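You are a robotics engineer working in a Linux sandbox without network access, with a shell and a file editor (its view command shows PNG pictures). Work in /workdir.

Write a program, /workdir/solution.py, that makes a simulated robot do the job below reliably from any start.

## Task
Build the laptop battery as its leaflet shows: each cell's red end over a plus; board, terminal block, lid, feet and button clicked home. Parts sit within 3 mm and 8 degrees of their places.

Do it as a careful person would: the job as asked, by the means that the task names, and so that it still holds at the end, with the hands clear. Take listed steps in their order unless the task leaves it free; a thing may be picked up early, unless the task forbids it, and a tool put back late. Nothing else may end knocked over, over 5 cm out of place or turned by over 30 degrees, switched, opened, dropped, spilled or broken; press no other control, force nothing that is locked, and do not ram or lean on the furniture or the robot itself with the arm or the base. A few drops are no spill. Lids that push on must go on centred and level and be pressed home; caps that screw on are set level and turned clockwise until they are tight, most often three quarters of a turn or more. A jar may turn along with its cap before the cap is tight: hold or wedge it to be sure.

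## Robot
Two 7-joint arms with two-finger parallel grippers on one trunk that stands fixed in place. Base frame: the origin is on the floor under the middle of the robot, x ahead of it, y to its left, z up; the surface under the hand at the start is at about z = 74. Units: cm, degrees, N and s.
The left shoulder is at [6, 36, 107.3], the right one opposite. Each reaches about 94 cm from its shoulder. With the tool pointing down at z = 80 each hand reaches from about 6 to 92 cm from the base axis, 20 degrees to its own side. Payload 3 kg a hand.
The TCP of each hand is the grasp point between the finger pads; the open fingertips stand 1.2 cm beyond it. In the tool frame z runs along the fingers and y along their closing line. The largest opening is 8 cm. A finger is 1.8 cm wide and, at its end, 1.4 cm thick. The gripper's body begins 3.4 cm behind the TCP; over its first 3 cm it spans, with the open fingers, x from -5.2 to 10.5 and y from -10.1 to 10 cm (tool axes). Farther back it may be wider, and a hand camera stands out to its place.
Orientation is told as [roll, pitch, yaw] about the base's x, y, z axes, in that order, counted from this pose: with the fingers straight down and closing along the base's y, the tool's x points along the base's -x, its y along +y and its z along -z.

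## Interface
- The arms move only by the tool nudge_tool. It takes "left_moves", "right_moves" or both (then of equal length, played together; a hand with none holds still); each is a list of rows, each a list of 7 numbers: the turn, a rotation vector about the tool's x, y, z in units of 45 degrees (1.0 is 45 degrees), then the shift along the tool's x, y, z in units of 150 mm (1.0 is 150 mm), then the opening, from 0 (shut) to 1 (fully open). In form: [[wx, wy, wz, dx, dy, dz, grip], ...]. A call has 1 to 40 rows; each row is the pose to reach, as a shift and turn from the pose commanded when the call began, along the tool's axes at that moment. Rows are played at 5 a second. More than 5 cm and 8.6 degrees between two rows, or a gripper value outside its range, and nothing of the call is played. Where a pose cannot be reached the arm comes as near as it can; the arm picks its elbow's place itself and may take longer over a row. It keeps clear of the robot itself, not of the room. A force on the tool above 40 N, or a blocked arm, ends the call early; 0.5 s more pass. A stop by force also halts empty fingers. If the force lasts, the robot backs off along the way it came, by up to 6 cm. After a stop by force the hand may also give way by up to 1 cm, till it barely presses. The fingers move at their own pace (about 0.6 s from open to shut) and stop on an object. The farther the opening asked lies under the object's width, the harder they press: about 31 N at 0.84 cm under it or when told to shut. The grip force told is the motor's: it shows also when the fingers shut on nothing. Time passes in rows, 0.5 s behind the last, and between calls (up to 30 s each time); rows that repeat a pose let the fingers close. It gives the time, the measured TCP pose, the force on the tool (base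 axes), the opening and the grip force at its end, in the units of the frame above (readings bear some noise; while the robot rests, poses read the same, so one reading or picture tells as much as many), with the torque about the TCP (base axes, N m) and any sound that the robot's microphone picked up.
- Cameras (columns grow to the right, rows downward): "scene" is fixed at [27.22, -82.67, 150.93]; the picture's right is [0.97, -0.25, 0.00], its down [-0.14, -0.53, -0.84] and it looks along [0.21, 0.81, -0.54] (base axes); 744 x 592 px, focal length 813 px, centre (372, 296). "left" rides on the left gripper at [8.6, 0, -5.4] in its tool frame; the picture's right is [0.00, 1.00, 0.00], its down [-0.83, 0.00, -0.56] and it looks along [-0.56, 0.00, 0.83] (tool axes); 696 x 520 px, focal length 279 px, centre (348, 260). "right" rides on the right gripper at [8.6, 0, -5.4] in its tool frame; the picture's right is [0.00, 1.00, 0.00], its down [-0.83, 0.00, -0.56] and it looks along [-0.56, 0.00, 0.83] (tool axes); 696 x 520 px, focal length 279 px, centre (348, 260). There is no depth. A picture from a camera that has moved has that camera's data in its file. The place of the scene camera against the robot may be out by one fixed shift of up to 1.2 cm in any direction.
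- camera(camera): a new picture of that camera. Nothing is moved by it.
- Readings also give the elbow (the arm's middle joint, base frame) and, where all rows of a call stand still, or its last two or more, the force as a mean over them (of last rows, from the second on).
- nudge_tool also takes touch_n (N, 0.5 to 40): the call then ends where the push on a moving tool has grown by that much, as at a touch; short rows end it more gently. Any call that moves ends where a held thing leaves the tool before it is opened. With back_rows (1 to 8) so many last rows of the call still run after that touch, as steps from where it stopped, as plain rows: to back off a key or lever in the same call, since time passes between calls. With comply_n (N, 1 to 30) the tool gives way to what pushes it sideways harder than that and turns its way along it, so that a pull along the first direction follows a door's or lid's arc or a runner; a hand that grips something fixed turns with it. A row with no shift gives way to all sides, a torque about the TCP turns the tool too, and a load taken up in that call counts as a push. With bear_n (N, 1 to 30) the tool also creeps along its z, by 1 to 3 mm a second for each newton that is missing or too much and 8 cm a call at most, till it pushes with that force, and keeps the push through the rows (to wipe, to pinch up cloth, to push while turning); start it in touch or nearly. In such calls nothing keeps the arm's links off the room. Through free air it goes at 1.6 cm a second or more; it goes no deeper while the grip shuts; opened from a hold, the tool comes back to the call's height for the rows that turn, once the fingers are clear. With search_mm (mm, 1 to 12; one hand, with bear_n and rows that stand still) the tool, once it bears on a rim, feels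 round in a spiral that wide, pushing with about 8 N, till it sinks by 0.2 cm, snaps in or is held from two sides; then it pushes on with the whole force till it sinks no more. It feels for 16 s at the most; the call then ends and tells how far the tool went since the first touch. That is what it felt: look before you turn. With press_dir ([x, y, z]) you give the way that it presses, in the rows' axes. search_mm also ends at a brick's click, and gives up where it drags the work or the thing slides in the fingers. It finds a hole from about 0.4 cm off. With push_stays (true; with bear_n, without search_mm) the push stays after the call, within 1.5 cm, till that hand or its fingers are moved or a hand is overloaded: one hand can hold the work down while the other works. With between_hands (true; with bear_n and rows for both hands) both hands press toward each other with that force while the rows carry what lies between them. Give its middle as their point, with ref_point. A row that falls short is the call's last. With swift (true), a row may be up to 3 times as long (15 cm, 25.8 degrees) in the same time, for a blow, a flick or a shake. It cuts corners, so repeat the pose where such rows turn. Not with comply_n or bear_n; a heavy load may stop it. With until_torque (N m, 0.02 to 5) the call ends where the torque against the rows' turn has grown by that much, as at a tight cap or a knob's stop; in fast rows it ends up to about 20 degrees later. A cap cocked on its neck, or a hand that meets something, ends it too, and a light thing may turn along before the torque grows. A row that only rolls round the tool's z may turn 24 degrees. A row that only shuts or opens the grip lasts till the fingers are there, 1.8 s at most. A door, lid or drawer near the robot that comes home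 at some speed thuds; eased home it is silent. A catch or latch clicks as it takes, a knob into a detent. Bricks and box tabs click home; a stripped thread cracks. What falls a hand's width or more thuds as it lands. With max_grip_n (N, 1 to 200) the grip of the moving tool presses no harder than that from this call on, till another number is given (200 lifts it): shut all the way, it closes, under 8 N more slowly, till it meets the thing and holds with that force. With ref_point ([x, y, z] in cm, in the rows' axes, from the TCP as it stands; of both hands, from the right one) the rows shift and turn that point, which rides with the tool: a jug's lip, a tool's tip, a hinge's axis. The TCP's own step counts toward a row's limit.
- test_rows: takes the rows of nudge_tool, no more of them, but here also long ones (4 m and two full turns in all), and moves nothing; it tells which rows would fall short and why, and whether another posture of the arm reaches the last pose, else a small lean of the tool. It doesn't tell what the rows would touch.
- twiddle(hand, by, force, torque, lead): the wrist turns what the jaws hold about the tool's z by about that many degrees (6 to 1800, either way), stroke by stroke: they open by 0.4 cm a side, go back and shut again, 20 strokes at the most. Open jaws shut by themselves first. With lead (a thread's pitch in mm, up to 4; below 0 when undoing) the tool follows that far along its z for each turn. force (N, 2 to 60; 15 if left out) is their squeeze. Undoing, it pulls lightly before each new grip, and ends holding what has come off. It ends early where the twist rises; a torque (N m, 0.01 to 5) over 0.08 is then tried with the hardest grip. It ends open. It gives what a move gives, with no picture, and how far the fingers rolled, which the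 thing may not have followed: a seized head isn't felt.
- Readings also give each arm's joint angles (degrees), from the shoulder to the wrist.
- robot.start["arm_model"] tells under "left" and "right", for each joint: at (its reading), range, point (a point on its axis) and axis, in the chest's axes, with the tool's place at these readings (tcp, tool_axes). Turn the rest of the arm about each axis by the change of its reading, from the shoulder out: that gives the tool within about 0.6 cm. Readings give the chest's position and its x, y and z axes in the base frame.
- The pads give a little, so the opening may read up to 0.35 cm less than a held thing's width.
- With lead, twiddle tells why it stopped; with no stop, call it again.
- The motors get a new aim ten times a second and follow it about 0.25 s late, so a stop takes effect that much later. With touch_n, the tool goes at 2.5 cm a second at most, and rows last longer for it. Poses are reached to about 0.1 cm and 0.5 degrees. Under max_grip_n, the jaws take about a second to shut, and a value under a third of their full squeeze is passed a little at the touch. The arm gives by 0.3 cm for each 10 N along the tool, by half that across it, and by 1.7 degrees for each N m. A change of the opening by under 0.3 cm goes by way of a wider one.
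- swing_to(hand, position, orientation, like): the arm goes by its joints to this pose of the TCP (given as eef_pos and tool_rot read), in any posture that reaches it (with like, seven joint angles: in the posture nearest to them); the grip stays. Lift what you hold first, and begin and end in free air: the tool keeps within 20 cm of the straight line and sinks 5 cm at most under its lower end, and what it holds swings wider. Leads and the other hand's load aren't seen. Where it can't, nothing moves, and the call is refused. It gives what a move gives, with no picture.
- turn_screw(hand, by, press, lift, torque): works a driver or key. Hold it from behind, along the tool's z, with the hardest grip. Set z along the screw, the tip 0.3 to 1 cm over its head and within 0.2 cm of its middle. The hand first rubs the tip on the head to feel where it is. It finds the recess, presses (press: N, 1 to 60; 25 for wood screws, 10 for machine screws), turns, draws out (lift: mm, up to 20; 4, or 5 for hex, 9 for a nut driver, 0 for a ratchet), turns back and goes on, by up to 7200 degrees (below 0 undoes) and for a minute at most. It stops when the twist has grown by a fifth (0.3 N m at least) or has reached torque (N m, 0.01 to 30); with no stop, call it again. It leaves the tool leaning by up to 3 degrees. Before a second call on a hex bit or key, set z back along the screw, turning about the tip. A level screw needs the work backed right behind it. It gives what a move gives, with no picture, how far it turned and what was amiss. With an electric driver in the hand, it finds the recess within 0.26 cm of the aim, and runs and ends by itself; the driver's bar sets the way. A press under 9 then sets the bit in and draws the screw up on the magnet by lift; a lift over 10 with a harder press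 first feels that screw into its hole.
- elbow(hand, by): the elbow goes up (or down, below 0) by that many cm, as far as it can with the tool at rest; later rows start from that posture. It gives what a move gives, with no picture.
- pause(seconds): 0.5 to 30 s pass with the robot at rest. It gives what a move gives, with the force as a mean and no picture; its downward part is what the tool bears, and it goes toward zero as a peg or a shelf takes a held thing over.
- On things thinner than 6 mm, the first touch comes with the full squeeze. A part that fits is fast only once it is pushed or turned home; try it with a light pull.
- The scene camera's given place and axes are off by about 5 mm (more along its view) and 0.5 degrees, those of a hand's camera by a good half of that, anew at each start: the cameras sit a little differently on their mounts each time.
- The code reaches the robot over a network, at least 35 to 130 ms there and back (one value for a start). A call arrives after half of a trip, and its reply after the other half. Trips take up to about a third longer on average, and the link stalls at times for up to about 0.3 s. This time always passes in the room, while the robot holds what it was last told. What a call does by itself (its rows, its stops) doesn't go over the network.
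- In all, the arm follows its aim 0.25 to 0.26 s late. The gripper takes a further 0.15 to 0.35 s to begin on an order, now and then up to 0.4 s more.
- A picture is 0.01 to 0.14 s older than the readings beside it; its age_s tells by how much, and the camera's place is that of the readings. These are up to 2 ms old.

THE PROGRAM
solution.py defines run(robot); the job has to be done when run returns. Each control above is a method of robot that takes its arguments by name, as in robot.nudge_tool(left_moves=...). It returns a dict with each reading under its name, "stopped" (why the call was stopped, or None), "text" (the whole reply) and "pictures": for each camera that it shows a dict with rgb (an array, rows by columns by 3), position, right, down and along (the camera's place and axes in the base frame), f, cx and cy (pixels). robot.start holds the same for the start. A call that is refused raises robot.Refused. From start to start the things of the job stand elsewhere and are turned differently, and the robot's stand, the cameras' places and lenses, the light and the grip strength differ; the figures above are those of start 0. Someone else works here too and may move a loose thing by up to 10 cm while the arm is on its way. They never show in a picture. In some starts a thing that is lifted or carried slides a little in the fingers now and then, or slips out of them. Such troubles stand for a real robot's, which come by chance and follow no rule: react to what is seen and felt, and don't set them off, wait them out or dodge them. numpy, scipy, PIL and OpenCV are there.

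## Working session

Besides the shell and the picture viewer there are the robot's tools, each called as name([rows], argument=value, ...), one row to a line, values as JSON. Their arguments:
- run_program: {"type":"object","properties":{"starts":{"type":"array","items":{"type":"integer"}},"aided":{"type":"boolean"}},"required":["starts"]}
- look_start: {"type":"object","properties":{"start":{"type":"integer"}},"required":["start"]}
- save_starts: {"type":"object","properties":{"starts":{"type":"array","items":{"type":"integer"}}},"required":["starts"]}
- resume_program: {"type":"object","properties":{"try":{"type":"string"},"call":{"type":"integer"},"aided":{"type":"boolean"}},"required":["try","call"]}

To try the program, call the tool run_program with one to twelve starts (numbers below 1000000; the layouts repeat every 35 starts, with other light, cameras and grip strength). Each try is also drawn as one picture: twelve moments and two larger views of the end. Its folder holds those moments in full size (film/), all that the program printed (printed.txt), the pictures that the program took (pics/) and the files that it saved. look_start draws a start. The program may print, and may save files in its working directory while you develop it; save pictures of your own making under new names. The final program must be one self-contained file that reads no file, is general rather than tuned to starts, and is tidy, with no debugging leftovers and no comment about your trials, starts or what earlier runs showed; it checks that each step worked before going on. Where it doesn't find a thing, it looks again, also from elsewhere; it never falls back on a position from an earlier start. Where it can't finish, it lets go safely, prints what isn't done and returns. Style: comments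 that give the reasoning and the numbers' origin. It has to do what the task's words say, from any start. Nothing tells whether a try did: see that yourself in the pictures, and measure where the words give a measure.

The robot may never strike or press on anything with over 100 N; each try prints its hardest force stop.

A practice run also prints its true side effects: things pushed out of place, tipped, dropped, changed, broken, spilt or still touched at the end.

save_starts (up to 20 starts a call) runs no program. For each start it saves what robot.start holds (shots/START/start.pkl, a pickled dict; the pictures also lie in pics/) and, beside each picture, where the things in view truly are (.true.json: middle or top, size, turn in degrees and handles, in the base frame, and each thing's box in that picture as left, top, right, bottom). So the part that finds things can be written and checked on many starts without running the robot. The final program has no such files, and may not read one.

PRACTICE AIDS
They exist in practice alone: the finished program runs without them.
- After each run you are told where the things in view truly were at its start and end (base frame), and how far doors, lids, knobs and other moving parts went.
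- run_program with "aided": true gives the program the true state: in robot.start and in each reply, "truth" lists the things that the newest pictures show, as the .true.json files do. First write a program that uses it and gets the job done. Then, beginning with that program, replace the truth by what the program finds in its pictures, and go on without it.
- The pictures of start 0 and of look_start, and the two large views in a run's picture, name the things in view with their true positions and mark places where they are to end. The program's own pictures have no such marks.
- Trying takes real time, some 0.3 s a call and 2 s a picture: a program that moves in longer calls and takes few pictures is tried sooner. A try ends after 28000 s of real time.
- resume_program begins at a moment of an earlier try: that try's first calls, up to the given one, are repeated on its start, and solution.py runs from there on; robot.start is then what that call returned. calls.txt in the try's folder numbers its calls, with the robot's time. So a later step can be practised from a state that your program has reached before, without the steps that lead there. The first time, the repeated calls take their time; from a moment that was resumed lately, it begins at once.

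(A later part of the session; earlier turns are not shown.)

```bash
cd /workdir && cat dev/src/90_job.py
```

```text
# ---------------------------------------------------------------------------
# Building
# ---------------------------------------------------------------------------

PRESS = 26.0           # N; more than the catches need
HARD_PRESS = 32.0      # N; with the arm's lag this comes close to the robot's own stop at 40 N
HOME = 0.25            # the task allows a part 0.3 cm
# Aims beside a seat, as far apart as the chamfer of the board's slot takes in.
PROBES = ((0, 0), (0, 0), (0.1, 0), (-0.1, 0), (0, 0.1), (0, -0.1), (0.2, 0), (-0.2, 0))
STEPS_PER_SEAT = 20    # finding, drawing out and standing up a fallen part can take eight


class Builder(Scout):
    def __init__(self, robot):
        super().__init__(robot)
        self.held_width = 0.0
        self.origin = None         # where the part in the hand was picked up
        self.target = None         # the pose of the tool that the step is heading for
        self.mishap = None         # where something went wrong that has not been looked into yet
        self.pressed = set()       # seats pressed in vain since the last pick
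        self.catches = 0           # the count of catches that held before this part
        self.searches = 0          # in a row, for a part that is needed now

    @property
    def clicked(self):
        return self.arm.catches > self.catches

    @property
    def holding(self):
        return self.held is not None and abs(self.arm.width - self.held_width) < min(0.3, 0.75 * self.held_width)

    def check_hold(self):
        if self.held and not self.holding:
            raise Setback(f"the {self.held.kind.name} is not in the fingers")

    def head_for(self, tool):
        self.target = tool
        if not self.travel(self.planner.hover(tool, load_of(tool, self.held)), tool):
            raise Setback("there is no free way")
        self.check_hold()

    def approach(self, goal):
        if self.arm.move(goal, step=0.5, rest=1, touch_n=2 * TOUCH):
            self.check_hold()
            raise Setback("something is in the way")

    def lower(self, goal, beyond, force=TOUCH):
        """Go down to beyond the goal, or till the push is this hard; return the height left."""
        self.arm.move(shift(z=-beyond) @ goal, step=0.15 if force > TOUCH else 0.1, touch_n=force)
        self.check_hold()
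        return self.arm.pose[2, 3] - goal[2, 3]

    def release(self, spare):
        self.arm.set_opening(self.arm.width + spare)
        self.held = self.target = None
        self.rise()

    def pick(self, part, grip):
        arm = self.arm
        tool = part.pose @ grip.tool
        along_pads = unit(UP - tool[:3, 1] * tool[2, 1])
        above = shift(*along_pads * (0.6 + part.kind.bite)) @ tool
        self.approach(above)
        arm.settle(above, 0.08)
        thin = part.kind.extent(part.pose) < 0.3  # then the fingertips feel for what it lies on
        if self.lower(tool, 0.2 if thin else 0.0, TOUCH / 2 if thin else TOUCH) > 0.3:
            raise Setback(f"the fingers met something beside the {part.kind.name}")
        # Fingertips that rub on the table can jam as they close.
        if arm.reply["stopped"] and not thin:
            arm.move(shift(z=0.08) @ arm.aim)
        if arm.set_opening(0.0):
            arm.move(shift(z=0.1) @ arm.aim, rest=5)
        self.bench.loose.remove(part)
        self.held, self.held_width = Part(part.kind, grip.pinched(inv(arm.pose) @ part.pose)), grip.width
        self.check_hold()
        self.held_width, self.origin = arm.width, part.pose
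        self.pressed.clear()
        self.rise()
        self.catches = arm.catches

    def measure_held(self, view):
        """See how the part lies in the fingers now. Only a clearly better fit shows a big slide."""
        held = self.held
        pose = view.tool @ held.pose
        pivot = 5.0 if held.kind is BOARD else 1.5  # the pads have only the board's thin ends
        seen = fit(held.kind, pose, [view], held_slack(held, 0.08, pivot))
        slid = fit(held.kind, pose, [view], held_slack(held, 0.36, 10.0), reaches=(24, 12, 8, 5))
        dbg('HELD', held.kind.name, place_of(inv(view.tool) @ seen.pose), difference(inv(held.pose), inv(seen.pose) @ view.tool), seen.support, 'wide', difference(inv(held.pose), inv(slid.pose) @ view.tool), slid.support)
        if slid.support > seen.support + 0.16:
            seen = slid
        if seen.support > LIKELY:
            held.pose = inv(view.tool) @ seen.pose

    def measure_lid(self, view):
        """Pressing the lid on can shift the battery by the jig's play of 0.1 cm each way."""
        pose = self.bench.built[LID_SEAT].pose
        seen = fit(LID, pose, [view], lying_slack(LID, pose, 0.06, 0.01, 0, 0.2), load_of(view.tool, self.held), (8, 5))
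        dbg('HOST', difference(pose, seen.pose), seen.support)
        trusted = seen.support > LIKELY and norm(seen.place - place_of(pose)) < 0.18
        self.bench.hosts[LID] = seen.pose if trusted else pose

    def insert(self, seat, twin, aside):
        """Bring the held part down into its seat, aiming this far aside; return whether it went in."""
        arm, view = self.arm, self.look()
        self.measure_held(view)
        if seat.host is LID:
            self.measure_lid(view)
        tool = self.bench.seat_pose(seat) @ shift(*aside) @ twin @ inv(self.held.pose)
        drop = self.planner.drop_at(seat, tool)
        tool = shift(z=drop) @ tool
        if self.planner.clearance(tool, arm.width) < 0:
            raise Setback(f"the {seat.kind.name} has turned too far in the fingers")
        above = shift(z=seat.entry + 0.25) @ tool
        self.approach(above)
        arm.settle(above)
        left = self.lower(tool, 0.15)
        dbg('LOWERED', seat.kind.name, left, arm.catches)
        if left > HOME and not self.clicked:
            # On a rim, bear down and feel for the way in; feeling would tip the board over in the fingers.
            feeling = {} if seat.kind is BOARD else {"search_mm": 3}
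            arm.play([arm.aim] * 8, bear_n=9, press_dir=arm.downward, **feeling)
            self.check_hold()
            left = arm.pose[2, 3] - tool[2, 3]
            dbg('SEARCHED', left, arm.catches)
        if left > HOME + 0.1 and not self.clicked:
            return False
        if seat.click and not self.clicked:
            self.lower(arm.aim, 1.8, PRESS)
            dbg('PRESSED', place_of(arm.pose) - place_of(tool), arm.catches)
            # Without a click it may have sunk into a gap beside its socket, the thin board most easily.
            astray = norm((place_of(arm.pose) - place_of(tool))[:2]) > 0.2 or (seat.kind is BOARD and not drop)
            return self.clicked or not astray
        return True

    def press(self, seat, force):
        """Push on the part's top with the shut fingertips; return how far too high it stands."""
        pose = self.bench.seat_pose(seat)
        top = carry(pose, (0, 0, seat.kind.half[2] + TIP))
        tools = [tool_pose(top, yaw_of(pose) + yaw) for yaw in (0, 180, 90, -90)]
        tools[:2] = sorted(tools[:2], key=lambda tool: self.planner.effort(self.arm.aim, tool))
        tool = next((tool for tool in tools if self.planner.airy(tool, 0)), None)
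        if tool is None:
            raise Setback(f"the hand has no room over the {seat.kind.name}")
        self.arm.opening = 0.0
        self.head_for(tool)
        left = self.lower(tool, 0.4 + force / 25, force)  # the arm gives 0.3 cm for each 10 N
        dbg('FINGERTIP', seat.kind.name, left, self.arm.catches)
        self.target = None
        self.rise()
        return left

    def press_home(self, seat, pose):
        """Press the part down; it is built in once it has clicked and stands at its right height."""
        left = self.press(seat, PRESS if seat.click and not self.clicked else TOUCH)
        if seat.click and not self.clicked:
            left = self.press(seat, HARD_PRESS)
        if abs(left) > HOME or (seat.click and not self.clicked):
            self.pressed.add(seat)
            raise Setback(f"the {seat.kind.name} is not home")
        pose = shift(z=left) @ pose
        self.bench.built[seat], self.catches = Part(seat.kind, pose), self.arm.catches
        if seat.kind is LID:
            self.bench.hosts[LID] = pose

    def build_in(self, seat, goal):
        twin = inv(self.bench.seat_pose(seat)) @ goal
        # The lid can rest on the tray, where it is easier to grip well than where it came from.
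        for aside in PROBES if seat.kind is BOARD else PROBES[:3]:
            if self.insert(seat, twin, aside) or seat.kind is LID:
                break
            self.rise()
        else:
            raise Setback(f"the {seat.kind.name} does not go in")
        self.release(0.45)
        part = Part(seat.kind, self.bench.seat_pose(seat) @ twin)
        if not self.bench.still_there(part, [self.look()], lean=1.0, up=0.1):
            raise Setback(f"the {seat.kind.name} is not seen in its place")
        self.press_home(seat, part.pose)

    def set_down(self, goal):
        self.lower(goal @ inv(self.held.pose), 0.3, TOUCH / 2)
        part = Part(self.held.kind, levelled(self.arm.pose @ self.held.pose))
        self.release(0.8)
        self.rise(2.0)
        self.bench.loose += self.examine(part)

    def draw_out(self, plan):
        arm = self.arm
        if abs(self.lower(plan.part.pose @ plan.grip.tool, 0.5)) > 0.4:
            raise Setback(f"the fingertips did not come down on the {plan.part.kind.name}")
        self.bench.loose.remove(plan.part)
        arm.move(plan.goal @ inv(plan.part.pose) @ arm.aim, step=0.5, bear_n=TOUCH, press_dir=arm.downward)
        self.target = None
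        self.rise(2.0)
        self.search(place_of(arm.pose))  # it may have come only part of the way

    def plan(self, seat):
        """The easiest move towards filling this seat; what lies on the jig has to go first."""
        bench, planner = self.bench, self.planner
        in_the_way = list(filter(bench.on_jig, bench.loose))
        mine = [part for part in bench.loose if part.kind is seat.kind]
        ways = (planner.to_seat, planner.to_table, planner.drawn_out)
        for parts, way in itertools.product((in_the_way, mine), ways):
            plans = [way(part, seat, bench.things(but=[part])) for part in parts
                     if part in mine or way != planner.to_seat]
            if any(plans):
                return min(filter(None, plans), key=lambda plan: plan.cost)
        if planner.shunned:
            planner.shunned.clear()
            return self.plan(seat)
        bench.loose.remove(mine[0])  # a new look may show it otherwise
        self.mishap = mine[0].place
        raise Setback(f"there is no way to grip a {seat.kind.name}")

    def step(self, seat):
        """One move of a part: into this seat, or to where that becomes possible."""
        arm, bench = self.arm, self.bench
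        mine = [part for part in bench.loose if part.kind is seat.kind]
        self.searches = 0 if mine else self.searches + 1
        if not mine:
            return self.search(place_of(arm.pose))
        for part in mine:
            found = bench.seat_under(part)
            if found and found[0] not in self.pressed:
                bench.loose.remove(part)
                self.catches = min(self.catches, sum(built.click for built in bench.built))
                return self.press_home(*found)
        plan = self.plan(seat)
        dbg('PLAN', plan.part.kind.name, bool(plan.seat), plan.cost, arm.coordinates(plan.part.pose @ plan.grip.tool), plan.grip.width)
        arm.opening = plan.grip.opening
        self.head_for(plan.part.pose @ plan.grip.tool)
        seen = bench.still_there(plan.part, [self.look()])
        if seen is None:
            bench.loose.remove(plan.part)
            raise Setback(f"the {plan.part.kind.name} is no longer where it was")
        plan.part.pose = seen.pose
        if plan.grip.closing is None:
            return self.draw_out(plan)
        self.pick(plan.part, plan.grip)
        self.head_for(plan.goal @ inv(self.held.pose))
        return self.build_in(seat, plan.goal) if plan.seat else self.set_down(plan.goal)

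    def inspect(self):
        """Look along the battery; return whether all that was built in and can be seen still is."""
        bench, count = self.bench, len(self.bench.built)
        clicking = [seat for seat in bench.built if seat.click]
        if self.arm.catches < len(clicking):  # one of them has popped out again
            for seat in filter(bench.uncovered, clicking):
                self.press(seat, PRESS)
        self.rise(2.0)
        bench.forget_moved([self.look_at(carry(bench.frame, (x, 0, 2)), 17 * UP) for x in (-9, 0, 9)])
        return len(bench.built) == count

    def let_go(self):
        """Put back what is in the hand; if that fails too, lower it till it touches and open there."""
        origin, self.origin = self.origin, None
        if self.holding and origin is not None:
            self.head_for(origin @ inv(self.held.pose))
            self.set_down(origin)
        elif self.held and self.arm.width > 0.15:
            self.arm.move(shift(z=-8) @ self.arm.aim, step=0.4, touch_n=TOUCH)
            self.release(1.0)
        self.held = None
        self.rise(3.0)

    def recover(self):
        if self.target is not None and (self.holding or not self.held):
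            self.planner.shunned.append(self.target)
        self.target = None
        self.let_go()
        self.search(self.mishap)
        self.mishap = None

    def build(self):
        """Fill the seats in the leaflet's order, with a last look before the lid goes on and at the end."""
        bench, steps = self.bench, []
        while True:
            seat = next((seat for seat in SEATS if seat not in bench.built), None)
            steps.append(seat)
            if steps.count(seat) > STEPS_PER_SEAT or self.searches > 2:
                return
            try:
                if self.mishap is not None:
                    self.recover()
                elif seat and (bench.covered or seat.kind is not LID):
                    self.step(seat)
                elif self.inspect():
                    bench.covered = True
                    if seat is None:
                        return
            except (Setback, self.robot.Refused) as trouble:
                print(f"Looking again, as {trouble}.")
                if self.mishap is None:
                    self.mishap = place_of(self.arm.pose)

    def withdraw(self):
        self.origin = None
        self.let_go()
        self.arm.opening = FULL_OPENING
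        self.travel(tool_pose(self.planner.hub + 8 * UP))


def run(robot):
    builder = Builder(robot)
    try:
        builder.explore()
        dbg('STOCK', ' '.join('%s %.2f' % (p.kind.name[-5:], p.score) for p in builder.bench.loose))
        builder.build()
        builder.withdraw()
    except (Setback, robot.Refused) as trouble:
        print(f"Stopping, as {trouble}.")
    built = builder.bench.built if builder.bench else {}
    undone = [seat.kind.name for seat in SEATS if seat not in built]
    print(f"Not built in: {', '.join(undone)}." if undone else "The battery is built.")
```

View /workdir/runs/028_start164/film.png

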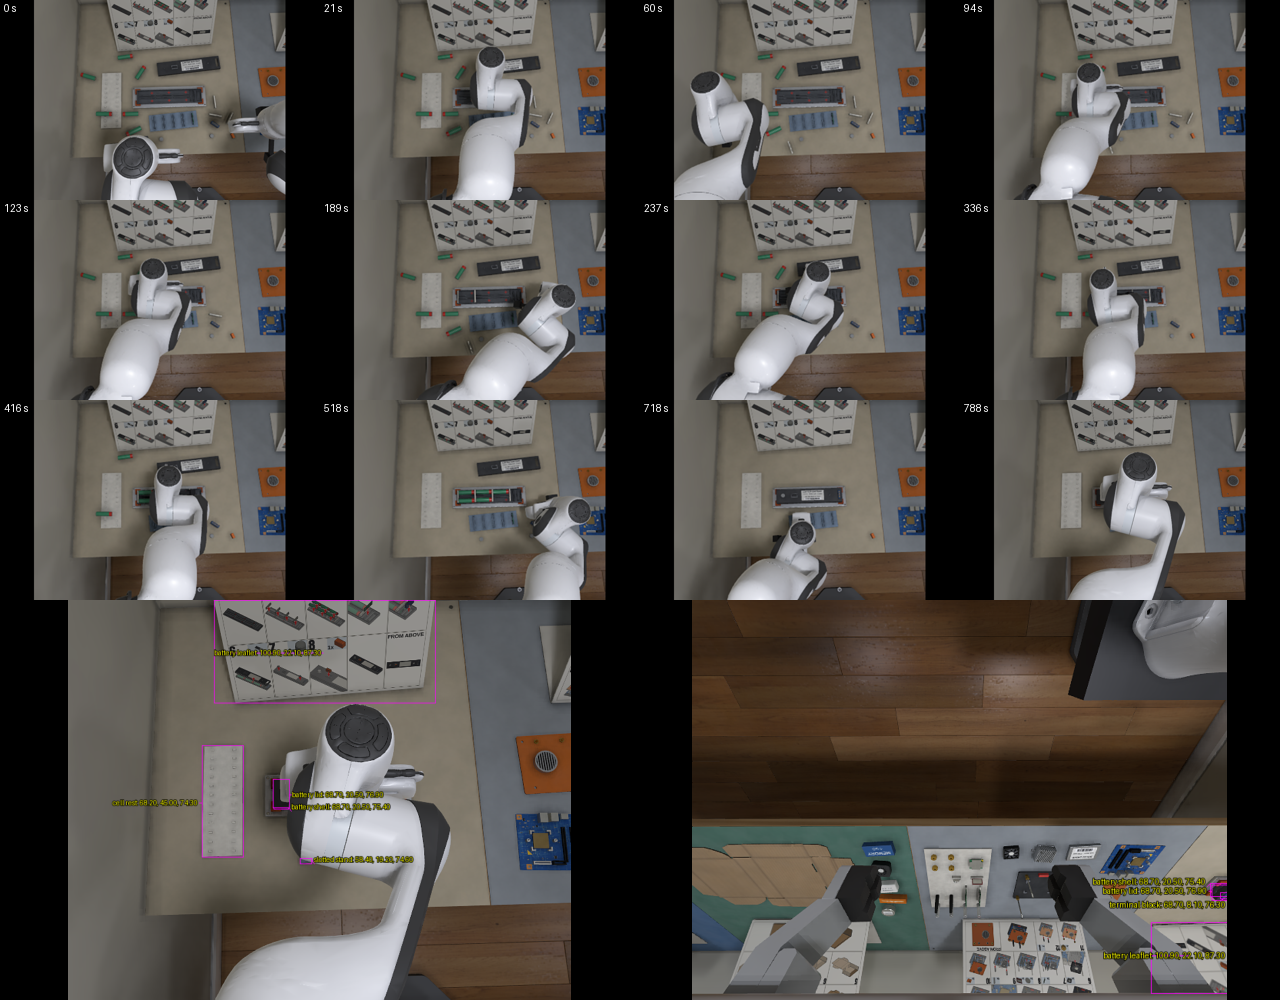

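```bash
cd /workdir && cat dev/src/10_geometry.py dev/src/20_kinds.py dev/src/30_arm.py
```

```text
import itertools
from dataclasses import dataclass, replace
from functools import cache, cached_property

import cv2
import numpy as np
from numpy.linalg import inv, norm
from scipy.optimize import least_squares
from scipy.spatial.transform import Rotation


class Setback(Exception):
    """A step did not work; the caller looks again and tries anew."""


# ---------------------------------------------------------------------------
# Geometry. Poses are 4 x 4 matrices; lengths are in cm, angles in degrees.
# ---------------------------------------------------------------------------

UP = np.array([0.0, 0.0, 1.0])


def shift(x=0.0, y=0.0, z=0.0):
    pose = np.eye(4)
    pose[:3, 3] = x, y, z
    return pose


def turn(x=0.0, y=0.0, z=0.0):
    """The pose that turns by this rotation vector."""
    pose = np.eye(4)
    pose[:3, :3] = cv2.Rodrigues(np.radians([x, y, z]))[0]
    return pose


def nudged(pose, change):
    """The pose shifted by change[:3] and turned by change[3:], in its own axes."""
    return pose @ shift(*change[:3]) @ turn(*change[3:])


def difference(pose, other):
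    """The change for which nudged(pose, change) gives other."""
    step = inv(pose) @ other
    return np.r_[step[:3, 3], Rotation.from_matrix(step[:3, :3]).as_rotvec(degrees=True)]


def place_of(pose):
    return pose[:3, 3]


def yaw_of(pose):
    return np.degrees(np.arctan2(pose[1, 0], pose[0, 0]))


def carry(pose, points):
    """Points given in the pose's frame, told in the outer frame."""
    return np.asarray(points, float) @ pose[:3, :3].T + pose[:3, 3]


def unit(vectors):
    return vectors / np.maximum(norm(vectors, axis=-1, keepdims=True), 1e-9)


def angle_between(a, b):
    return np.degrees(np.arctan2(norm(np.cross(a, b)), np.dot(a, b)))


def swing(a, b):
    """The shortest rotation vector that takes direction a to direction b."""
    return unit(np.cross(a, b)) * angle_between(a, b)


QUARTER_TURNS = (turn(), turn(x=90), turn(x=-90), turn(y=90), turn(y=-90), turn(y=180))


def face_up(pose):
    """Which of the quarter turns brings the frame's z nearest to upright."""
    return int(np.argmax([(pose @ quarter)[2, 2] for quarter in QUARTER_TURNS]))


def levelled(pose):
    """The nearest pose that has an axis exactly upright."""
    place, top = place_of(pose), (pose @ QUARTER_TURNS[face_up(pose)])[:3, 2]
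    return shift(*place) @ turn(*swing(top, UP)) @ shift(*-place) @ pose


def wrap(degrees):
    return (degrees + 180.0) % 360.0 - 180.0


def box(pose, x, y, z):
    """The box with these (low, high) spans in the pose's frame, as (middle pose, half sizes)."""
    spans = np.array([x, y, z], float)
    return pose @ shift(*spans.mean(1)), abs(spans[:, 1] - spans[:, 0]) / 2


def corners(solid):
    middle, half = solid
    return carry(middle, np.array(list(itertools.product((-1, 1), repeat=3))) * half)


def gaps(these, those):
    """Gap between each of these boxes and each of those (below 0: overlap), by separating axes."""
    a, half_a = (np.array(column) for column in zip(*these))
    b, half_b = (np.array(column) for column in zip(*those))
    relative = inv(a)[:, None] @ b[None]
    axes_b = relative[..., :3, :3].swapaxes(-1, -2)
    axes_a = np.broadcast_to(np.eye(3), axes_b.shape)
    mixed = np.cross(axes_a[..., :, None, :], axes_b[..., None, :, :]).reshape(len(a), len(b), 9, 3)
    axes = unit(np.concatenate([axes_a, axes_b, mixed + 1e-7], axis=2))
    apart = abs(axes @ relative[..., :3, 3:])
    reach_a = abs(axes) @ half_a[:, None, :, None]
    reach_b = abs(axes @ relative[..., :3, :3]) @ half_b[None, :, :, None]
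    return (apart - reach_a - reach_b).max(axis=(2, 3))


# ---------------------------------------------------------------------------
# What the things look like. Sizes and marks were measured in close pictures;
# each frame sits at the thing's middle, with z up as it is built in.
# ---------------------------------------------------------------------------

# Tints: log(red / green) and log(blue / green), counted from those of the table top.
GREEN, RED, ORANGE = (-0.62, -0.12), (0.95, 0.0), (0.55, -0.55)
BLUE, PALE_BLUE, GREY, WHITE = (-0.3, 0.4), (-0.18, 0.25), (-0.07, 0.13), (-0.04, 0.06)

UPRIGHT = np.eye(4)
HALF_TURNS = (UPRIGHT, turn(z=180))
ALL_HALF_TURNS = HALF_TURNS + (turn(x=180), turn(y=180))
FLIPS = (UPRIGHT, turn(x=180))
TOPPLED = (turn(y=90), turn(y=-90))


def rectangle(x, y):
    return np.array([(x[0], y[0]), (x[1], y[0]), (x[1], y[1]), (x[0], y[1])], float)


def circle(radius):
    angles = np.linspace(0, 2 * np.pi, 32, endpoint=False)
    return radius * np.c_[np.cos(angles), np.sin(angles)]


def sides_of(outline, height):
    """Start, end and outward normal of each side of a counter-clockwise outline."""
    points = np.c_[outline, np.full(len(outline), height)]
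    return [(a, b, unit(np.cross(b - a, UP))) for a, b in zip(points, np.roll(points, -1, 0))]


# An edge is (start, end, normal of one face, normal of the other, whether it shows as a line
# also where it is not part of the silhouette).
def prism(outline, height):
    sides = sides_of(outline, -height / 2)
    edges = [(a, b, out, -UP, True) for a, b, out in sides]
    edges += [(a, b, out, UP, True) for a, b, out in sides_of(outline, height / 2)]
    return edges + [(a, a + height * UP, out, sides[i - 1][2], len(outline) == 4)
                    for i, (a, _, out) in enumerate(sides)]


def cuboid(x, y, z):
    return prism(rectangle((-x / 2, x / 2), (-y / 2, y / 2)), z)


def drawn(outline, height):
    """A mark on the upper face."""
    return [(a, b, UP, UP, True) for a, b, _ in sides_of(outline, height)]


def band(outline, height):
    """A line around the sides."""
    return [(a, b, out, out, True) for a, b, out in sides_of(outline, height)]


def turned(edges, *turns):
    return [(*carry(pose, edge[:4]), edge[4]) for pose in turns for edge in edges]


@dataclass(eq=False)
class Kind:
    name: str
    size: tuple
    tints: tuple
    edges: list                   # where pictures show them, which rounded corners and blur shift a little
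    postures: tuple = (UPRIGHT,)  # how it can rest, the usual way first
    twins: tuple = HALF_TURNS     # turns after which it fits its place just as well
    axis: int = None              # the axis of a round thing
    pinch: tuple = (1,)           # along which of its axes the fingers have room at its place
    bite: float = 0.0             # how far below its top the fingertips can reach there
    marked_face: int = 0          # 1 or -1 where only a mark on its top or bottom tells the two apart
    mark: float = 0.0             # the roughness halfway between a plain face and that one
    tinted_at: tuple = (-0.6, -0.2, 0.2, 0.6)  # shares of its half sizes where its tints are looked for

    @cached_property
    def half(self):
        return np.array(self.size) / 2

    @cached_property
    def dots(self):
        """Points along the edges: place, direction, the two faces' normals, whether always shown."""
        spacing = 0.14 + max(self.size) / 120
        dots = []
        for a, b, one, other, line in self.edges:
            count = max(1, round(norm(b - a) / spacing))
            dots += [(a + (b - a) * (i + 0.5) / count, unit(b - a), (one, other), line)
                     for i in range(count)]
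        return [np.array(column) for column in zip(*dots)]

    @cached_property
    def core(self):
        """Points well inside it, which any view sees in its tints."""
        return np.array(list(itertools.product(self.tinted_at, repeat=3))) * self.half

    def likeness(self, tones):
        """1 for its own tints, falling to 0; strong tints vary more with the light."""
        return np.max([np.exp(-0.5 * ((tones[..., 1:] - tint) ** 2).sum(-1)
                              / (0.05 + 0.3 * norm(tint)) ** 2) for tint in self.tints], axis=0)

    def extent(self, pose, direction=UP):
        """How far it reaches from its middle along this direction."""
        share = abs(direction @ pose[:3, :3]) * self.half
        if self.axis is None:
            return share.sum()
        return share[self.axis] + norm(np.delete(share, self.axis))


NICKEL = [(0.5, -2.2), (0.5, -1.2), (0.26, -1.2), (0.26, 1.2), (0.5, 1.2), (0.5, 2.2)]
NICKEL = np.r_[NICKEL, np.negative(NICKEL)]
LID_TOP = 0.63
LABEL = rectangle((-3.22, 6.02), (-2.12, 2.12))
TRAY_RIM = 1.93        # the tray's frame lies on the table, under the middle pair of pluses
RIB_TOP = 1.79         # of the rib between the two rows of cells
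CHIPS = [rectangle((-0.68, 0.17), (y - 0.5, y + 0.5)) for y in (-1.0, 1.0)]
GOLD_FINGERS = [rectangle((0.4, 0.88), (y - 0.11, y + 0.11)) for y in np.linspace(-1.8, 1.8, 10)]
BOARD_PRINT = turned([edge for mark in CHIPS + GOLD_FINGERS for edge in drawn(mark, 0.08)],
                     *(twin @ turn(y=90) for twin in HALF_TURNS))
# Spans and top of the tray's floor, ribs, two sockets and walls, and of the jig's corners.
TRAY_BUILD = [((-13.6, 13.6), (-2.9, 2.9), 1.1), ((-13.6, 9.0), (-0.72, 0.72), RIB_TOP),
              ((10.0, 10.7), (-2.5, 2.5), 1.7), ((11.66, 13.2), (-2.03, 2.03), 1.7),
              *(((-13.6, 13.6), (2.66 * side, 2.9 * side), TRAY_RIM) for side in (-1, 1)),
              *(((13.3 * end, 14.4 * end), (-3.6, 3.6), TRAY_RIM) for end in (-1, 1)),
              *(((11.6 * end, 14.4 * end), (2.9 * side, 3.6 * side), 1.8)
                for end in (-1, 1) for side in (-1, 1))]
PLUSES = np.array([(x, y, 1.12) for x in (-7.2, 0.0, 7.2) for y in (-1.7, 1.7)])
PLUS = np.concatenate([carry(turn(z=yaw), [(0.6, -0.17, 0), (0.6, 0.17, 0), (0.17, 0.17, 0)])
                       for yaw in (0, 90, 180, 270)])

PLATE = Kind("contact plate", (0.48, 5.2, 1.86), (WHITE,),
             cuboid(0.49, 5.17, 1.81) + turned(drawn(NICKEL, 0.24), *TOPPLED),
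             (UPRIGHT, turn(y=90)), ALL_HALF_TURNS, pinch=(0, 1), bite=0.85)
CELL = Kind("cell", (6.5, 1.8, 1.8), (GREEN, RED),
            turned(prism(circle(0.905), 6.44) + band(circle(0.905), 2.17), turn(y=90)),
            twins=(UPRIGHT,), axis=0, bite=1.72)
BOARD = Kind("board", (0.2, 4.4, 1.8), (GREEN,), cuboid(0.16, 4.38, 1.76) + BOARD_PRINT,
             (UPRIGHT, turn(y=90)), bite=0.75, tinted_at=(-0.8, 0.0, 0.8))
BLOCK = Kind("terminal block", (1.0, 3.6, 2.35), (BLUE,), cuboid(1.0, 3.6, 2.23),
             (UPRIGHT, turn(y=90), turn(x=90)), bite=1.1, marked_face=1, mark=0.1)
LID = Kind("lid", (27.2, 5.8, 1.26), (GREY,),
           cuboid(27.16, 5.78, 1.22) + drawn(LABEL, LID_TOP)
           + drawn(rectangle((-7.51, -4.89), (-0.82, 0.82)), 0.91)   # the button's socket
           + drawn(rectangle((-7.24, -5.16), (-0.54, 0.54)), 0.89)
           + drawn(rectangle((11.84, 12.97), (-1.88, 1.88)), 0.6),   # the window
           twins=(UPRIGHT,), bite=1.0)
SOCKET_AT, SOCKET_LENGTH = (-6.2, 0.0, LID_TOP), 2.62
FOOT = Kind("foot", (1.6, 1.6, 0.95), (GREY,), prism(circle(0.79), 0.92),
            (UPRIGHT, turn(y=90)), tuple(turn(z=yaw) for yaw in range(0, 360, 45)),
            axis=2, pinch=(0, 1), bite=0.65, marked_face=-1, mark=0.03)
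BUTTON = Kind("button", (2.0, 1.0, 1.26), (ORANGE,), cuboid(2.0, 1.0, 1.18),
              (UPRIGHT, turn(x=90), turn(y=90)), pinch=(1, 0), bite=0.7, marked_face=1, mark=0.015)
TRAY = Kind("tray", (27.2, 5.8, 2 * TRAY_RIM), (GREY,),
            drawn(rectangle((-13.56, 13.64), (-2.9, 2.9)), TRAY_RIM - 0.03)
            + drawn(rectangle((-13.29, 13.37), (-2.66, 2.66)), TRAY_RIM)
            + drawn(rectangle((11.66, 13.2), (-2.03, 2.03)), 1.68)   # the block's socket
            + [edge for plus in PLUSES for edge in drawn((PLUS + plus)[:, :2], plus[2])])
STAND = Kind("board stand", (20.0, 7.0, 0.5), (PALE_BLUE,), cuboid(19.9, 6.9, 0.5))
REST = Kind("cell rest", (8.4, 24.0, 0.4), (WHITE,), cuboid(8.4, 24.0, 0.4))
LEAFLET = Kind("leaflet", (42.0, 29.7, 0.3), (WHITE,), cuboid(42.0, 29.7, 0.3), (turn(x=60),))


@dataclass(eq=False)
class Seat:
    """Where a part belongs, in the frame of what it is built into."""
    kind: Kind
    host: Kind
    place: tuple
    entry: float           # how high above its place it first meets its neighbours
    fall: float = 0.03     # from how high above it the part finds the rest of the way alone
    click: bool = False


LID_SEAT = Seat(LID, TRAY, (0.04, 0, 2.63), 1.5, click=True)
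# The leaflet's steps. A cell's frame has x towards its red end, and so towards its plus.
SEATS = [*(Seat(PLATE, TRAY, (x, 0, 2.03), 0.85) for x in (-12.97, -5.78, 1.4, 8.58)),
         *(Seat(CELL, TRAY, (x, y, 2.0), 1.9, 0.95) for x in (-9.4, -2.2, 5.0) for y in (1.67, -1.67)),
         Seat(BOARD, TRAY, (10.36, 0, 2.0), 0.75, 0.45, click=True),
         Seat(BLOCK, TRAY, (12.44, 0, 2.28), 0.75, click=True),
         LID_SEAT,
         *(Seat(FOOT, LID, (x, 0, LID_TOP + 0.48), 0.6, click=True) for x in (-10.8, 8.4)),
         Seat(BUTTON, LID, (-6.2, 0, LID_TOP + 0.63), 0.35, click=True)]


# ---------------------------------------------------------------------------
# The arm. The kit lies before the left shoulder, so the left hand does the
# whole job and only one camera has to be calibrated.
# ---------------------------------------------------------------------------

FINGERS_DOWN = np.diag([-1.0, 1.0, -1.0, 1.0])  # the tool's axes at roll = pitch = yaw = 0
FULL_OPENING = 8.0
TIP = 1.24             # the fingertips touch the table with the TCP this high above it
FINGER_HALF = 0.9      # half a finger's width
PAD = np.array(list(itertools.product(np.linspace(-0.9, 0.9, 13), [0], np.linspace(-1, TIP, 15))))
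CAMERA_AT = np.array([8.6, 0.0, -5.4])  # in the tool's frame, as the task gives it
WRIST_BACK = 20.7      # the wrist centre lies this far behind the TCP (from arm_model) ...
WRIST_ASIDE = 8.8      # ... and this far from the tool's axis
UPPER_ARM, FOREARM = 32.7, 39.3
MIDDLE_TWIST = -45     # the last joint runs from -209 to 119 degrees
TOUCH = 4.0            # N; well above the force reading's noise of about 0.5 N
ROW_TURN = 7.5         # a row may turn by 8.6 degrees
ROWS_PER_CALL = 22     # keeps a call's whole turn under 180 degrees


def tool_pose(position, yaw=0.0, pitch=0.0):
    """Fingers down, turned by yaw, then tipped about the closing line (above 0: camera up)."""
    return shift(*position) @ turn(z=yaw) @ turn(y=pitch) @ FINGERS_DOWN


def tool_at(coordinates):
    """The pose that has this place, lean and yaw (see Arm.coordinates)."""
    return shift(*coordinates[:3]) @ turn(z=coordinates[6]) @ turn(*coordinates[3:6]) @ FINGERS_DOWN


def finger_boxes(tool, opening):
    """Both fingertips, then the wider finger roots."""
    half = opening / 2
    tips = [box(tool, (-FINGER_HALF, FINGER_HALF), (s * half, s * (half + 1.45)), (-1.3, TIP))
            for s in (-1, 1)]
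    roots = [box(tool, (-1.05, 1.05), (s * (half + 0.6), s * (half + 2.7)), (-3.4, -1.1))
             for s in (-1, 1)]
    return tips + roots


def body_boxes(tool):
    """Gripper body, its side box, the camera and the last link, as the other hand saw them."""
    return [box(tool, (-2.3, 2.3), (-10.4, 10.4), (-13.0, -3.4)),
            box(tool, (-5.3, 0.0), (-1.8, 1.8), (-8.6, -4.6)),
            box(tool, (0.0, 11.2), (-1.5, 1.5), (-10.0, -5.1)),
            box(tool, (-4.6, 4.6), (-4.6, 4.6), (-30.0, -11.0))]


class Arm:
    """One arm, moved to poses given in the base frame."""

    def __init__(self, robot, side):
        self.robot, self.side = robot, side
        self.reply = robot.start
        self.aim = self.pose
        self.opening = min(self.width, FULL_OPENING)
        self.catches = 0           # how many were heard to snap in, less those that popped out again
        model = robot.start["arm_model"][side]
        self.hinges = np.add(robot.start["chest position"], model["point"])
        self.axes, self.ranges = unit(np.array(model["axis"], float)), np.array(model["range"])
        self.first_joints, self.first_pose = self.joints, self.pose
        self.shoulder = self.hinges[0]

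    def reading(self, name):
        return np.array(self.reply[f"{self.side}_{name}"], float)

    @property
    def pose(self):
        roll, pitch, yaw = self.reading("tool_rot")
        return (shift(*self.reading("eef_pos")) @ turn(z=yaw) @ turn(y=pitch) @ turn(x=roll)
                @ FINGERS_DOWN)

    @property
    def joints(self):
        return self.reading("joint angles")

    @property
    def width(self):
        return float(self.reading("width"))

    @property
    def downward(self):
        """Straight down, in the axes that rows are given in."""
        return (-self.aim[2, :3]).tolist()

    def bearing(self, position):
        x, y = (position - self.shoulder)[:2]
        return np.degrees(np.arctan2(y, x))

    def coordinates(self, tool):
        """Place, lean and yaw. The lean turns along with the yaw, so that a load stays level,
        and the yaw is counted so that no turn crosses the last joint's stop."""
        lean = swing(-UP, tool[:3, 2])
        yaw = yaw_of(turn(*-lean) @ tool @ FINGERS_DOWN)
        middle = self.bearing(place_of(tool)) + MIDDLE_TWIST
        return np.r_[place_of(tool), carry(turn(z=-yaw), lean), middle + wrap(yaw - middle)]

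    def untwisted(self, place, lean, yaw):
        """The pose with these coordinates, as far as that keeps the last joint well off its stops."""
        middle = self.bearing(place) + MIDDLE_TWIST
        return tool_at(np.r_[place, lean, np.clip(yaw, middle - 138, middle + 138)])

    def wrist(self, tool):
        """Frame at the wrist centre: z along the tool, x towards the shoulder."""
        along = tool[:3, 2]
        behind = place_of(tool) - WRIST_BACK * along
        level = unit((self.shoulder - behind) * [1, 1, 0])
        inward = unit(level - along * (level @ along))
        frame = shift(*(behind + WRIST_ASIDE * inward))
        frame[:3, :3] = np.c_[inward, np.cross(along, inward), along]
        return frame

    def bend(self, wrist):
        """The angle from the forearm to the tool, with the elbow up; below 0 if out of reach."""
        home = self.shoulder - place_of(wrist)
        span = norm(home)
        if not 24.0 < span < UPPER_ARM + FOREARM - 1.3:
            return -1.0
        rise = np.arcsin(home[2] / span) + np.arccos(
            (span ** 2 + FOREARM ** 2 - UPPER_ARM ** 2) / (2 * span * FOREARM))
        to_elbow = unit(home * [1, 1, 0]) * np.cos(rise) + UP * np.sin(rise)
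        return np.degrees(np.arctan2(to_elbow @ wrist[:3, 0], -to_elbow @ wrist[:3, 2]))

    def twist(self, tool):
        """How far the last joint is from the middle of its range."""
        return self.coordinates(tool)[6] - self.bearing(place_of(tool)) - MIDDLE_TWIST

    def reaches(self, tool):
        """A quick check that elbow, wrist and last joint stay some degrees inside their ranges."""
        return self.bend(self.wrist(tool)) > 0 and abs(self.twist(tool)) < 148

    def strained(self, tool):
        return self.bend(self.wrist(tool)) < 30 or abs(self.twist(tool)) > 100

    def wrist_box(self, tool):
        """A nearly straight wrist may swing out to either side of the tool."""
        wrist = self.wrist(tool)
        half = 6 + WRIST_ASIDE * (1 - ramp(self.bend(wrist), 15, 40))
        return box(wrist, (-9, 6), (-half, half), (-9, 6))

    def chain(self, joints):
        """The tool's pose and each joint's place and axis, at these joint angles."""
        pose, hinges, axes = np.eye(4), [], []
        for hinge, axis, change in zip(self.hinges, self.axes, joints - self.first_joints):
            hinges.append(carry(pose, hinge))
            axes.append(pose[:3, :3] @ axis)
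            pose = pose @ shift(*hinge) @ turn(*axis * change) @ shift(*-hinge)
        return pose @ self.first_pose, np.array(hinges), np.array(axes)

    def towards(self, joints, tool, free=1.0):
        """The joints after a short move to this pose: the robot turns them as little as it can."""
        pose, hinges, axes = self.chain(joints)
        miss = difference(pose, tool).reshape(2, 3) @ pose[:3, :3].T
        slope = np.c_[np.radians(np.cross(axes, place_of(pose) - hinges)), axes].T * free
        return joints + slope.T @ np.linalg.solve(slope @ slope.T + 1e-4 * np.eye(6), miss.ravel())

    def posture(self, tool, swivel):
        """Joint angles for a pose with the fingers down; a swivel below 0 swings the elbow inward."""
        joints = np.array([-self.bearing(place_of(tool)), 20, 0, 130, 0, 30, self.twist(tool) + MIDDLE_TWIST])
        for share in np.clip(np.linspace(-0.5, 1.3, 19), 0, 1):
            joints[2] = share * swivel
            joints = self.towards(joints, tool, free=np.arange(7) != 2)
        return joints

    def take_posture(self, joints):
        """Swing towards these joint angles, 1 cm higher. The robot takes the nearest of a few
        postures, and at another place it has other ones to choose from."""
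        self.reply = self.robot.swing_to(hand=self.side, position=(self.reading("eef_pos") + UP).tolist(),
                                         orientation=self.reading("tool_rot").tolist(), like=joints.tolist())
        self.aim = self.pose

    def line(self, start, goal, step):
        """Evenly spaced poses from start (left out) to goal."""
        a, b = self.coordinates(start), self.coordinates(goal)
        count = int(max(norm(b[:3] - a[:3]) / step, norm(b[3:] - a[3:]) / ROW_TURN)) + 1
        return [tool_at(c) for c in np.linspace(a, b, count + 1)[1:]]

    def path(self, way):
        """Poses close enough together to check a way by."""
        return (tool for a, b in zip(way, way[1:]) for tool in self.line(a, b, 2.5))

    def rows(self, poses):
        changes = [difference(self.aim, pose) for pose in poses]
        rows = [np.r_[c[3:] / 45, c[:3] / 15, self.opening / FULL_OPENING] for c in changes]
        return {f"{self.side}_moves": np.array(rows).tolist()}

    def play(self, poses, trust=0.4, **options):
        """Play one call and return why it stopped early, if it did.

        Rows count from the commanded pose, which is not reported. Our estimate of it is
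        drawn towards each reading by `trust`, which also works off what friction leaves.
        """
        self.reply = self.robot.nudge_tool(**self.rows(poses), **options)
        heard = str(self.reply.get("heard"))
        self.catches += heard.count("snap") - heard.count("pop")
        miss = difference(poses[-1], self.pose)
        on_course = norm(miss[:3]) < 0.2 and norm(miss[3:]) < 0.8 and not self.reply["stopped"]
        self.aim = nudged(poses[-1], miss * (trust if on_course else 1.0))
        return self.reply["stopped"]

    def move(self, goal, step=4.0, rest=0, **options):
        """Go straight to goal and rest there for some rows; return why it stopped, if it did."""
        poses = self.line(self.aim, goal, step)
        while len(poses) > ROWS_PER_CALL:
            stopped = self.play(poses[:ROWS_PER_CALL - 4], **options)
            if stopped or norm(difference(poses[ROWS_PER_CALL - 5], self.pose)[:3]) > 2.0:
                return stopped or "fell short"
            poses = self.line(self.aim, goal, step)
        return self.play(poses + [goal] * rest, **options)

    def settle(self, goal, within=0.04):
        """Repeat a pose until the reading agrees with it; one move leaves about 0.1 cm."""
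        for _ in range(5):
            miss = difference(goal, self.pose)
            if norm(miss[:2]) < within and abs(miss[2]) < 2 * within and norm(miss[3:]) < 8 * within:
                return
            if self.move(goal, rest=1, trust=0.6):
                raise Setback("the hand met something")

    def set_opening(self, opening, **options):
        self.opening = float(np.clip(opening, 0.0, FULL_OPENING))
        return self.play([self.aim] * 3, trust=0.0, **options)
```

```bash
cd /workdir && cat dev/src/85_hand.py dev/harness.py
```

```text
# ---------------------------------------------------------------------------
# Looking around
# ---------------------------------------------------------------------------

# Where the idle right hand waits, and where the left one looks for the tray from: the first
# view covers the table before the left shoulder, the others what lies around that.
RIGHT_HAND_REST = ((42, -40, 108), (18, -70, 108))
FIRST_LOOKS = ((55, 22, 100), (66, 24, 104), (48, 34, 102), (52, 4, 104), (66, 4, 106))
# Camera along and above the tray, yaw and pitch: turning and tipping the hand separates
# the camera's mounting error from the tray's place.
CALIBRATION_VIEWS = ((-8, 15, -85, 0), (-3, 17, -85, 24), (0, 16, 0, 0), (3, 17, 75, 24), (8, 15, 75, 0))
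SEARCH_ORDER = (LID, CELL, BLOCK, BUTTON, BOARD, FOOT, PLATE)  # the plainest to see first


class Scout:
    """Moves the left hand through free air and keeps the picture of the bench up to date."""

    def __init__(self, robot):
        self.robot = robot
        self.arm = Arm(robot, "left")
        self.camera = Camera(inv(self.arm.pose) @ camera_pose(robot.start["pictures"]["left"]))
        self.bench = self.planner = None
        self.held = None           # the part in the hand, with its pose in the tool's frame

    def look(self):
        picture = self.robot.camera(camera="left")["pictures"]["left"]
        return View(picture, self.arm.pose, self.arm.width, self.camera)

    def go(self, goal, step=4.0, rest=0):
        stopped = self.arm.move(goal, step, rest)
        if stopped or norm(difference(goal, self.arm.pose)[:3]) > 1.5:
            raise Setback(f"the hand did not arrive ({stopped or 'out of reach'})")

    def rise(self, extra=0.0):
        """Straight up to the travelling height. After a push, the first move can fall short of it."""
        hover = self.planner.hover(self.arm.aim, load_of(self.arm.aim, self.held), extra)
        for _ in range(3):
            if self.arm.pose[2, 3] > hover[2, 3] - 0.3:
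                return
            stopped = self.arm.move(hover, step=1.3, rest=1)
            if stopped:
                raise Setback(f"the hand did not rise ({stopped})")

    def follow(self, goal, landing):
        """Go there from the arm's present posture; return whether there was a way.

        With the upper arm upright, the joints can take another course than foreseen,
        so the rest of the way is checked again at each stop.
        """
        arm, planner = self.arm, self.planner
        route = planner.route(arm.aim, [arm.joints], goal, landing, self.held)
        for index, tool in enumerate(route.way if route else ()):
            if index and not planner.followable(arm.joints, [arm.aim, *route.way[index:], landing]):
                return False
            self.go(tool, route.step, rest=2 if tool is goal else 0)
        return route is not None and planner.wall_room(arm.joints) > -0.5

    def travel(self, goal, landing=None):
        """Go there around the wall and the leaflet; return whether there was a way.

        Where the elbow would swing into the wall, the arm first changes its posture at the hub.
        """
        arm, landing = self.arm, goal if landing is None else landing
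        self.rise()
        if self.follow(goal, landing):
            return True
        now, then = (arm.coordinates(tool)[6] for tool in (arm.aim, goal))
        for yaw in (now, (now + then) / 2):
            hub = arm.untwisted(self.planner.hub, np.zeros(3), yaw)
            postures = [arm.posture(hub, swivel) for swivel in SWIVELS]
            onward = self.planner.route(hub, postures, goal, landing, self.held)
            for _ in range(4 if onward and self.follow(hub, hub) else 0):
                arm.take_posture(onward.joints)
                if self.follow(goal, landing):
                    return True
        return False

    def look_from(self, eye, yaw, pitch):
        tool = tool_pose((0, 0, 0), yaw, pitch)
        self.go(shift(*eye - carry(tool, CAMERA_AT)) @ tool, rest=2)
        return self.look()

    def look_at(self, place, offset, yaws=None):
        self.arm.opening = FULL_OPENING
        now = self.arm.coordinates(self.arm.aim)[6]
        yaws = yaws or [now + change for change in (0, 30, -30, 60, -60, 90, -90, 135, -135, 180)]
        for tool in itertools.islice(self.planner.viewpoints(place, offset, yaws), 12):
            if self.travel(tool):
                break
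        return self.look()

    def views_around(self, place, height, spread, sides):
        return [self.look_at(place, carry(turn(z=yaw), (spread, 0, height))) for yaw in sides]

    def feel_tray(self, tray):
        """The tray's frame at the height that the fingertips feel; pictures miss it by up to 0.1 cm."""
        tool = tool_pose(carry(tray, (-2.2, 0, RIB_TOP + TIP)), yaw_of(tray) + 90)
        self.arm.opening = 0.0
        self.go(shift(z=1.5) @ tool, step=1.5, rest=2)
        touched = self.arm.move(shift(z=-0.5) @ tool, step=0.1, touch_n=TOUCH)
        miss = self.arm.pose[2, 3] - tool[2, 3]
        dbg('FELT', miss, self.arm.pose[2, 3] - TIP - 74, tray[2, 3] - 74)
        self.go(shift(z=6) @ tool)
        self.arm.opening = FULL_OPENING
        if not touched or abs(miss) > 0.3:
            raise Setback("the tray is not where the pictures put it")
        return shift(z=miss) @ tray

    def find_tray(self):
        for position in FIRST_LOOKS:
            self.go(tool_pose(position, 0, 10), rest=2)
            views = [self.look()]
            tray = spot_tray(views[0])
            if tray is None:
                continue
            try:
                views += [self.look_from(carry(tray, (x, 0, z)), yaw_of(tray) + 90 + yaw, pitch)
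                          for x, z, yaw, pitch in CALIBRATION_VIEWS]
                tray = self.feel_tray(calibrate(views[1:], tray))
                return calibrate(views[1:], tray, keep_height=True), views
            except Setback as trouble:
                print(f"Looking for the tray again: {trouble}.")
        raise Setback("the tray was not found")

    def explore(self):
        """Find the tray, then from above it the room around, and only then look for the parts."""
        idle = Arm(self.robot, "right")
        for position in RIGHT_HAND_REST:
            idle.move(tool_pose(position))
        tray, views = self.find_tray()
        self.camera.table_tone = table_tone(views, tray)
        for height in (29, 33, 24):
            views += [self.look_from(carry(tray, (x, y, height)), yaw_of(tray) + 90 + yaw, pitch)
                      for x, y, yaw, pitch in ((-12, 0, 75, 0), (4, -15, 0, 18))]
            try:
                self.bench = Bench(views, tray)
                break
            except Setback as trouble:
                print(f"Looking at the room again: {trouble}.")
        else:
            raise Setback("the room around the tray could not be made out")
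        self.planner = Planner(self.arm, self.bench)
        sweep = self.bench.sweep(views + self.survey(24))
        self.bench.find_fixtures(sweep)
        self.take_stock(sweep, LIKELY, fallen=False)

    def survey(self, height):
        """Views of the whole table, close enough together to see each part from nearly above."""
        bench, views = self.bench, []
        rows = (bench.near + 5, -4, 12)
        for column, x in enumerate(np.linspace(bench.right - 6, bench.left + 14, 4)):
            for y in rows[::-1] if column % 2 else rows:
                views.append(self.look_at(carry(bench.frame, (x, y, 0)), height * UP, [yaw_of(bench.frame) + 90]))
        return views

    def examine(self, part):
        """The part as it looks from close by on its four sides, in a list that is empty if it is not there."""
        height = 16 + max(part.kind.half) / 2
        sides = yaw_of(part.pose @ QUARTER_TURNS[face_up(part.pose)]) + np.arange(0, 360, 90)
        seen = self.bench.closer(part, self.views_around(part.place, height, 8, sides))
        dbg('EXAMINED', part.kind.name, part.place, part.score, *((seen.place, seen.pose[:3, 2], seen.score) if seen else ()))
        return [seen] if seen else []

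    def take_stock(self, sweep, least, fallen):
        """Enter the missing parts that these views show; doubtful ones only if there are no better."""
        bench = self.bench
        for kind in filter(bench.missing, SEARCH_ORDER):
            count, found = bench.missing(kind), []
            for part in bench.suspects(kind, sweep, fallen):
                if sum(bench.credit(one) > SURE for one in found) < count and bench.has_room(part, found):
                    seen = self.examine(part) if fallen or part.score < SURE else [part]
                    found += [one for one in seen if bench.credit(one) > least and bench.has_room(one, found)]
            bench.loose += sorted(found, key=bench.credit, reverse=True)[:count]

    def sweeps(self, near):
        """Ever more thorough looks, around this place and then over the whole table, each with the
        credit that a find needs. What has not turned up elsewhere by the last one may well be doubtful."""
        bench, spot = self.bench, np.append(near[:2], self.bench.frame[2, 3])
        yield bench.sweep(self.views_around(spot, 21, 6, (0, 120, 240)), spot, 15), LIKELY
        yield bench.sweep(self.survey(24)), LIKELY
        yield bench.sweep(self.survey(19)), SUSPECT

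    def search(self, near):
        """Look until every part is accounted for, in whatever posture it has come to rest."""
        for sweep, least in self.sweeps(near):
            self.bench.forget_moved(sweep.views)
            self.take_stock(sweep, least, fallen=True)
            if not any(map(self.bench.missing, SEARCH_ORDER)):
                return




# ======================= practice harness (not part of the final program) =======================
import json as _json, time as _time, traceback as _tb, builtins as _bi
np.set_printoptions(suppress=True, linewidth=200)
_LOG = open('log.txt', 'w'); _META = open('views.jsonl', 'w'); _T0=_time.time()
def dbg(*a): _bi.print(*[np.round(x,2) if isinstance(x,(np.ndarray,float)) else x for x in a], file=_LOG, flush=True)
def print(*a): _bi.print(*a); dbg('PRINT',*a)
def _near(r):
    ro, pi, ya = r['left_tool_rot']; T = shift(*r['left_eef_pos']) @ turn(z=ya) @ turn(y=pi) @ turn(x=ro) @ FINGERS_DOWN
    ts = [(norm(np.array(t['centre']) - place_of(T)), i, t) for i, t in enumerate(r.get('truth') or [])]
    if not ts or min(ts)[0] > 2.5: return ''
    t = min(ts)[2]
    return '| %s %s tilt %s' % (t['name'][-5:], np.round(carry(inv(T), t['centre']), 1), t['tilt'])
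class _Spy:
    def __init__(s, robot):
        s._r = robot; s.start = robot.start; s.Refused = robot.Refused; s.last = robot.start; s.n = 0; s.pics = 0; s.truth = robot.start.get('truth')
    def __getattr__(s, name):
        f = getattr(s._r, name)
        def call(**kw):
            r = f(**kw); s.n += 1
            if name == 'camera':
                s.truth = r.get('truth'); p = r['pictures'][kw['camera']]
                _META.write(_json.dumps(dict(n=s.n, cam=kw['camera'], pos=s.last['left_eef_pos'], rot=s.last['left_tool_rot'], w=s.last['left_width'], truth=s.truth)) + '\n'); _META.flush()
                dbg('  . %d pic %d' % (s.n, s.pics)); s.pics += 1
            elif name == 'test_rows': dbg('  . %d test' % s.n, r['text'][:150])
            else:
                s.last = r
                extra = {k: v for k, v in r.items() if not k.startswith(('left_', 'right_', 'chest', 'stop', 'left joints', 'right joints')) and k not in ('text', 'truth', 'pictures', 'time_s')}
                dbg('  . %d t%.0f' % (s.n, r['time_s']), {k: np.round(v).tolist() if k == 'like' else v for k, v in kw.items() if not k.endswith(('moves','_dir','tion'))} or '', r['left_eef_pos'], r['left_tool_rot'], 'F', r['left_contact_force'], 'w', r['left_width'], 'q', [round(q) for q in r['left_joint angles']], 'e', round(r['left_elbow'][1]), (r['stopped'] or '')[8:100], extra or '', _near(r))
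            return r
        return call
_explore = Scout.explore
def _ex(self):
    try: _explore(self)
    finally:
        if self.bench: np.savez('cal.npz', tray=self.bench.frame, mount=self.camera.mount, tone=self.camera.table_tone)
Scout.explore = _ex
_look = Scout.look
def _lk(self):
    v = _look(self)
    if SPY.truth and self.bench:
        for t in SPY.truth:
            c = np.array(t['centre'])
            if norm((c - place_of(v.tool))[:2]) < 2.6: dbg('     truth', t['name'], c, 'uvz', carry(inv(self.bench.frame), c), 'yaw', t['yaw'], 'tilt', t['tilt'], 'tool', carry(inv(v.tool), c), 'held', place_of(self.held.pose) if self.held else '')
    return v
Scout.look = _lk
_run = run
def run(robot):
    global SPY
    SPY = _Spy(robot)
    try: _run(SPY)
    except BaseException:
        dbg(_tb.format_exc()); raise
    finally: dbg('REAL', round(_time.time()-_T0), 'cpu', round(_time.process_time()))
```

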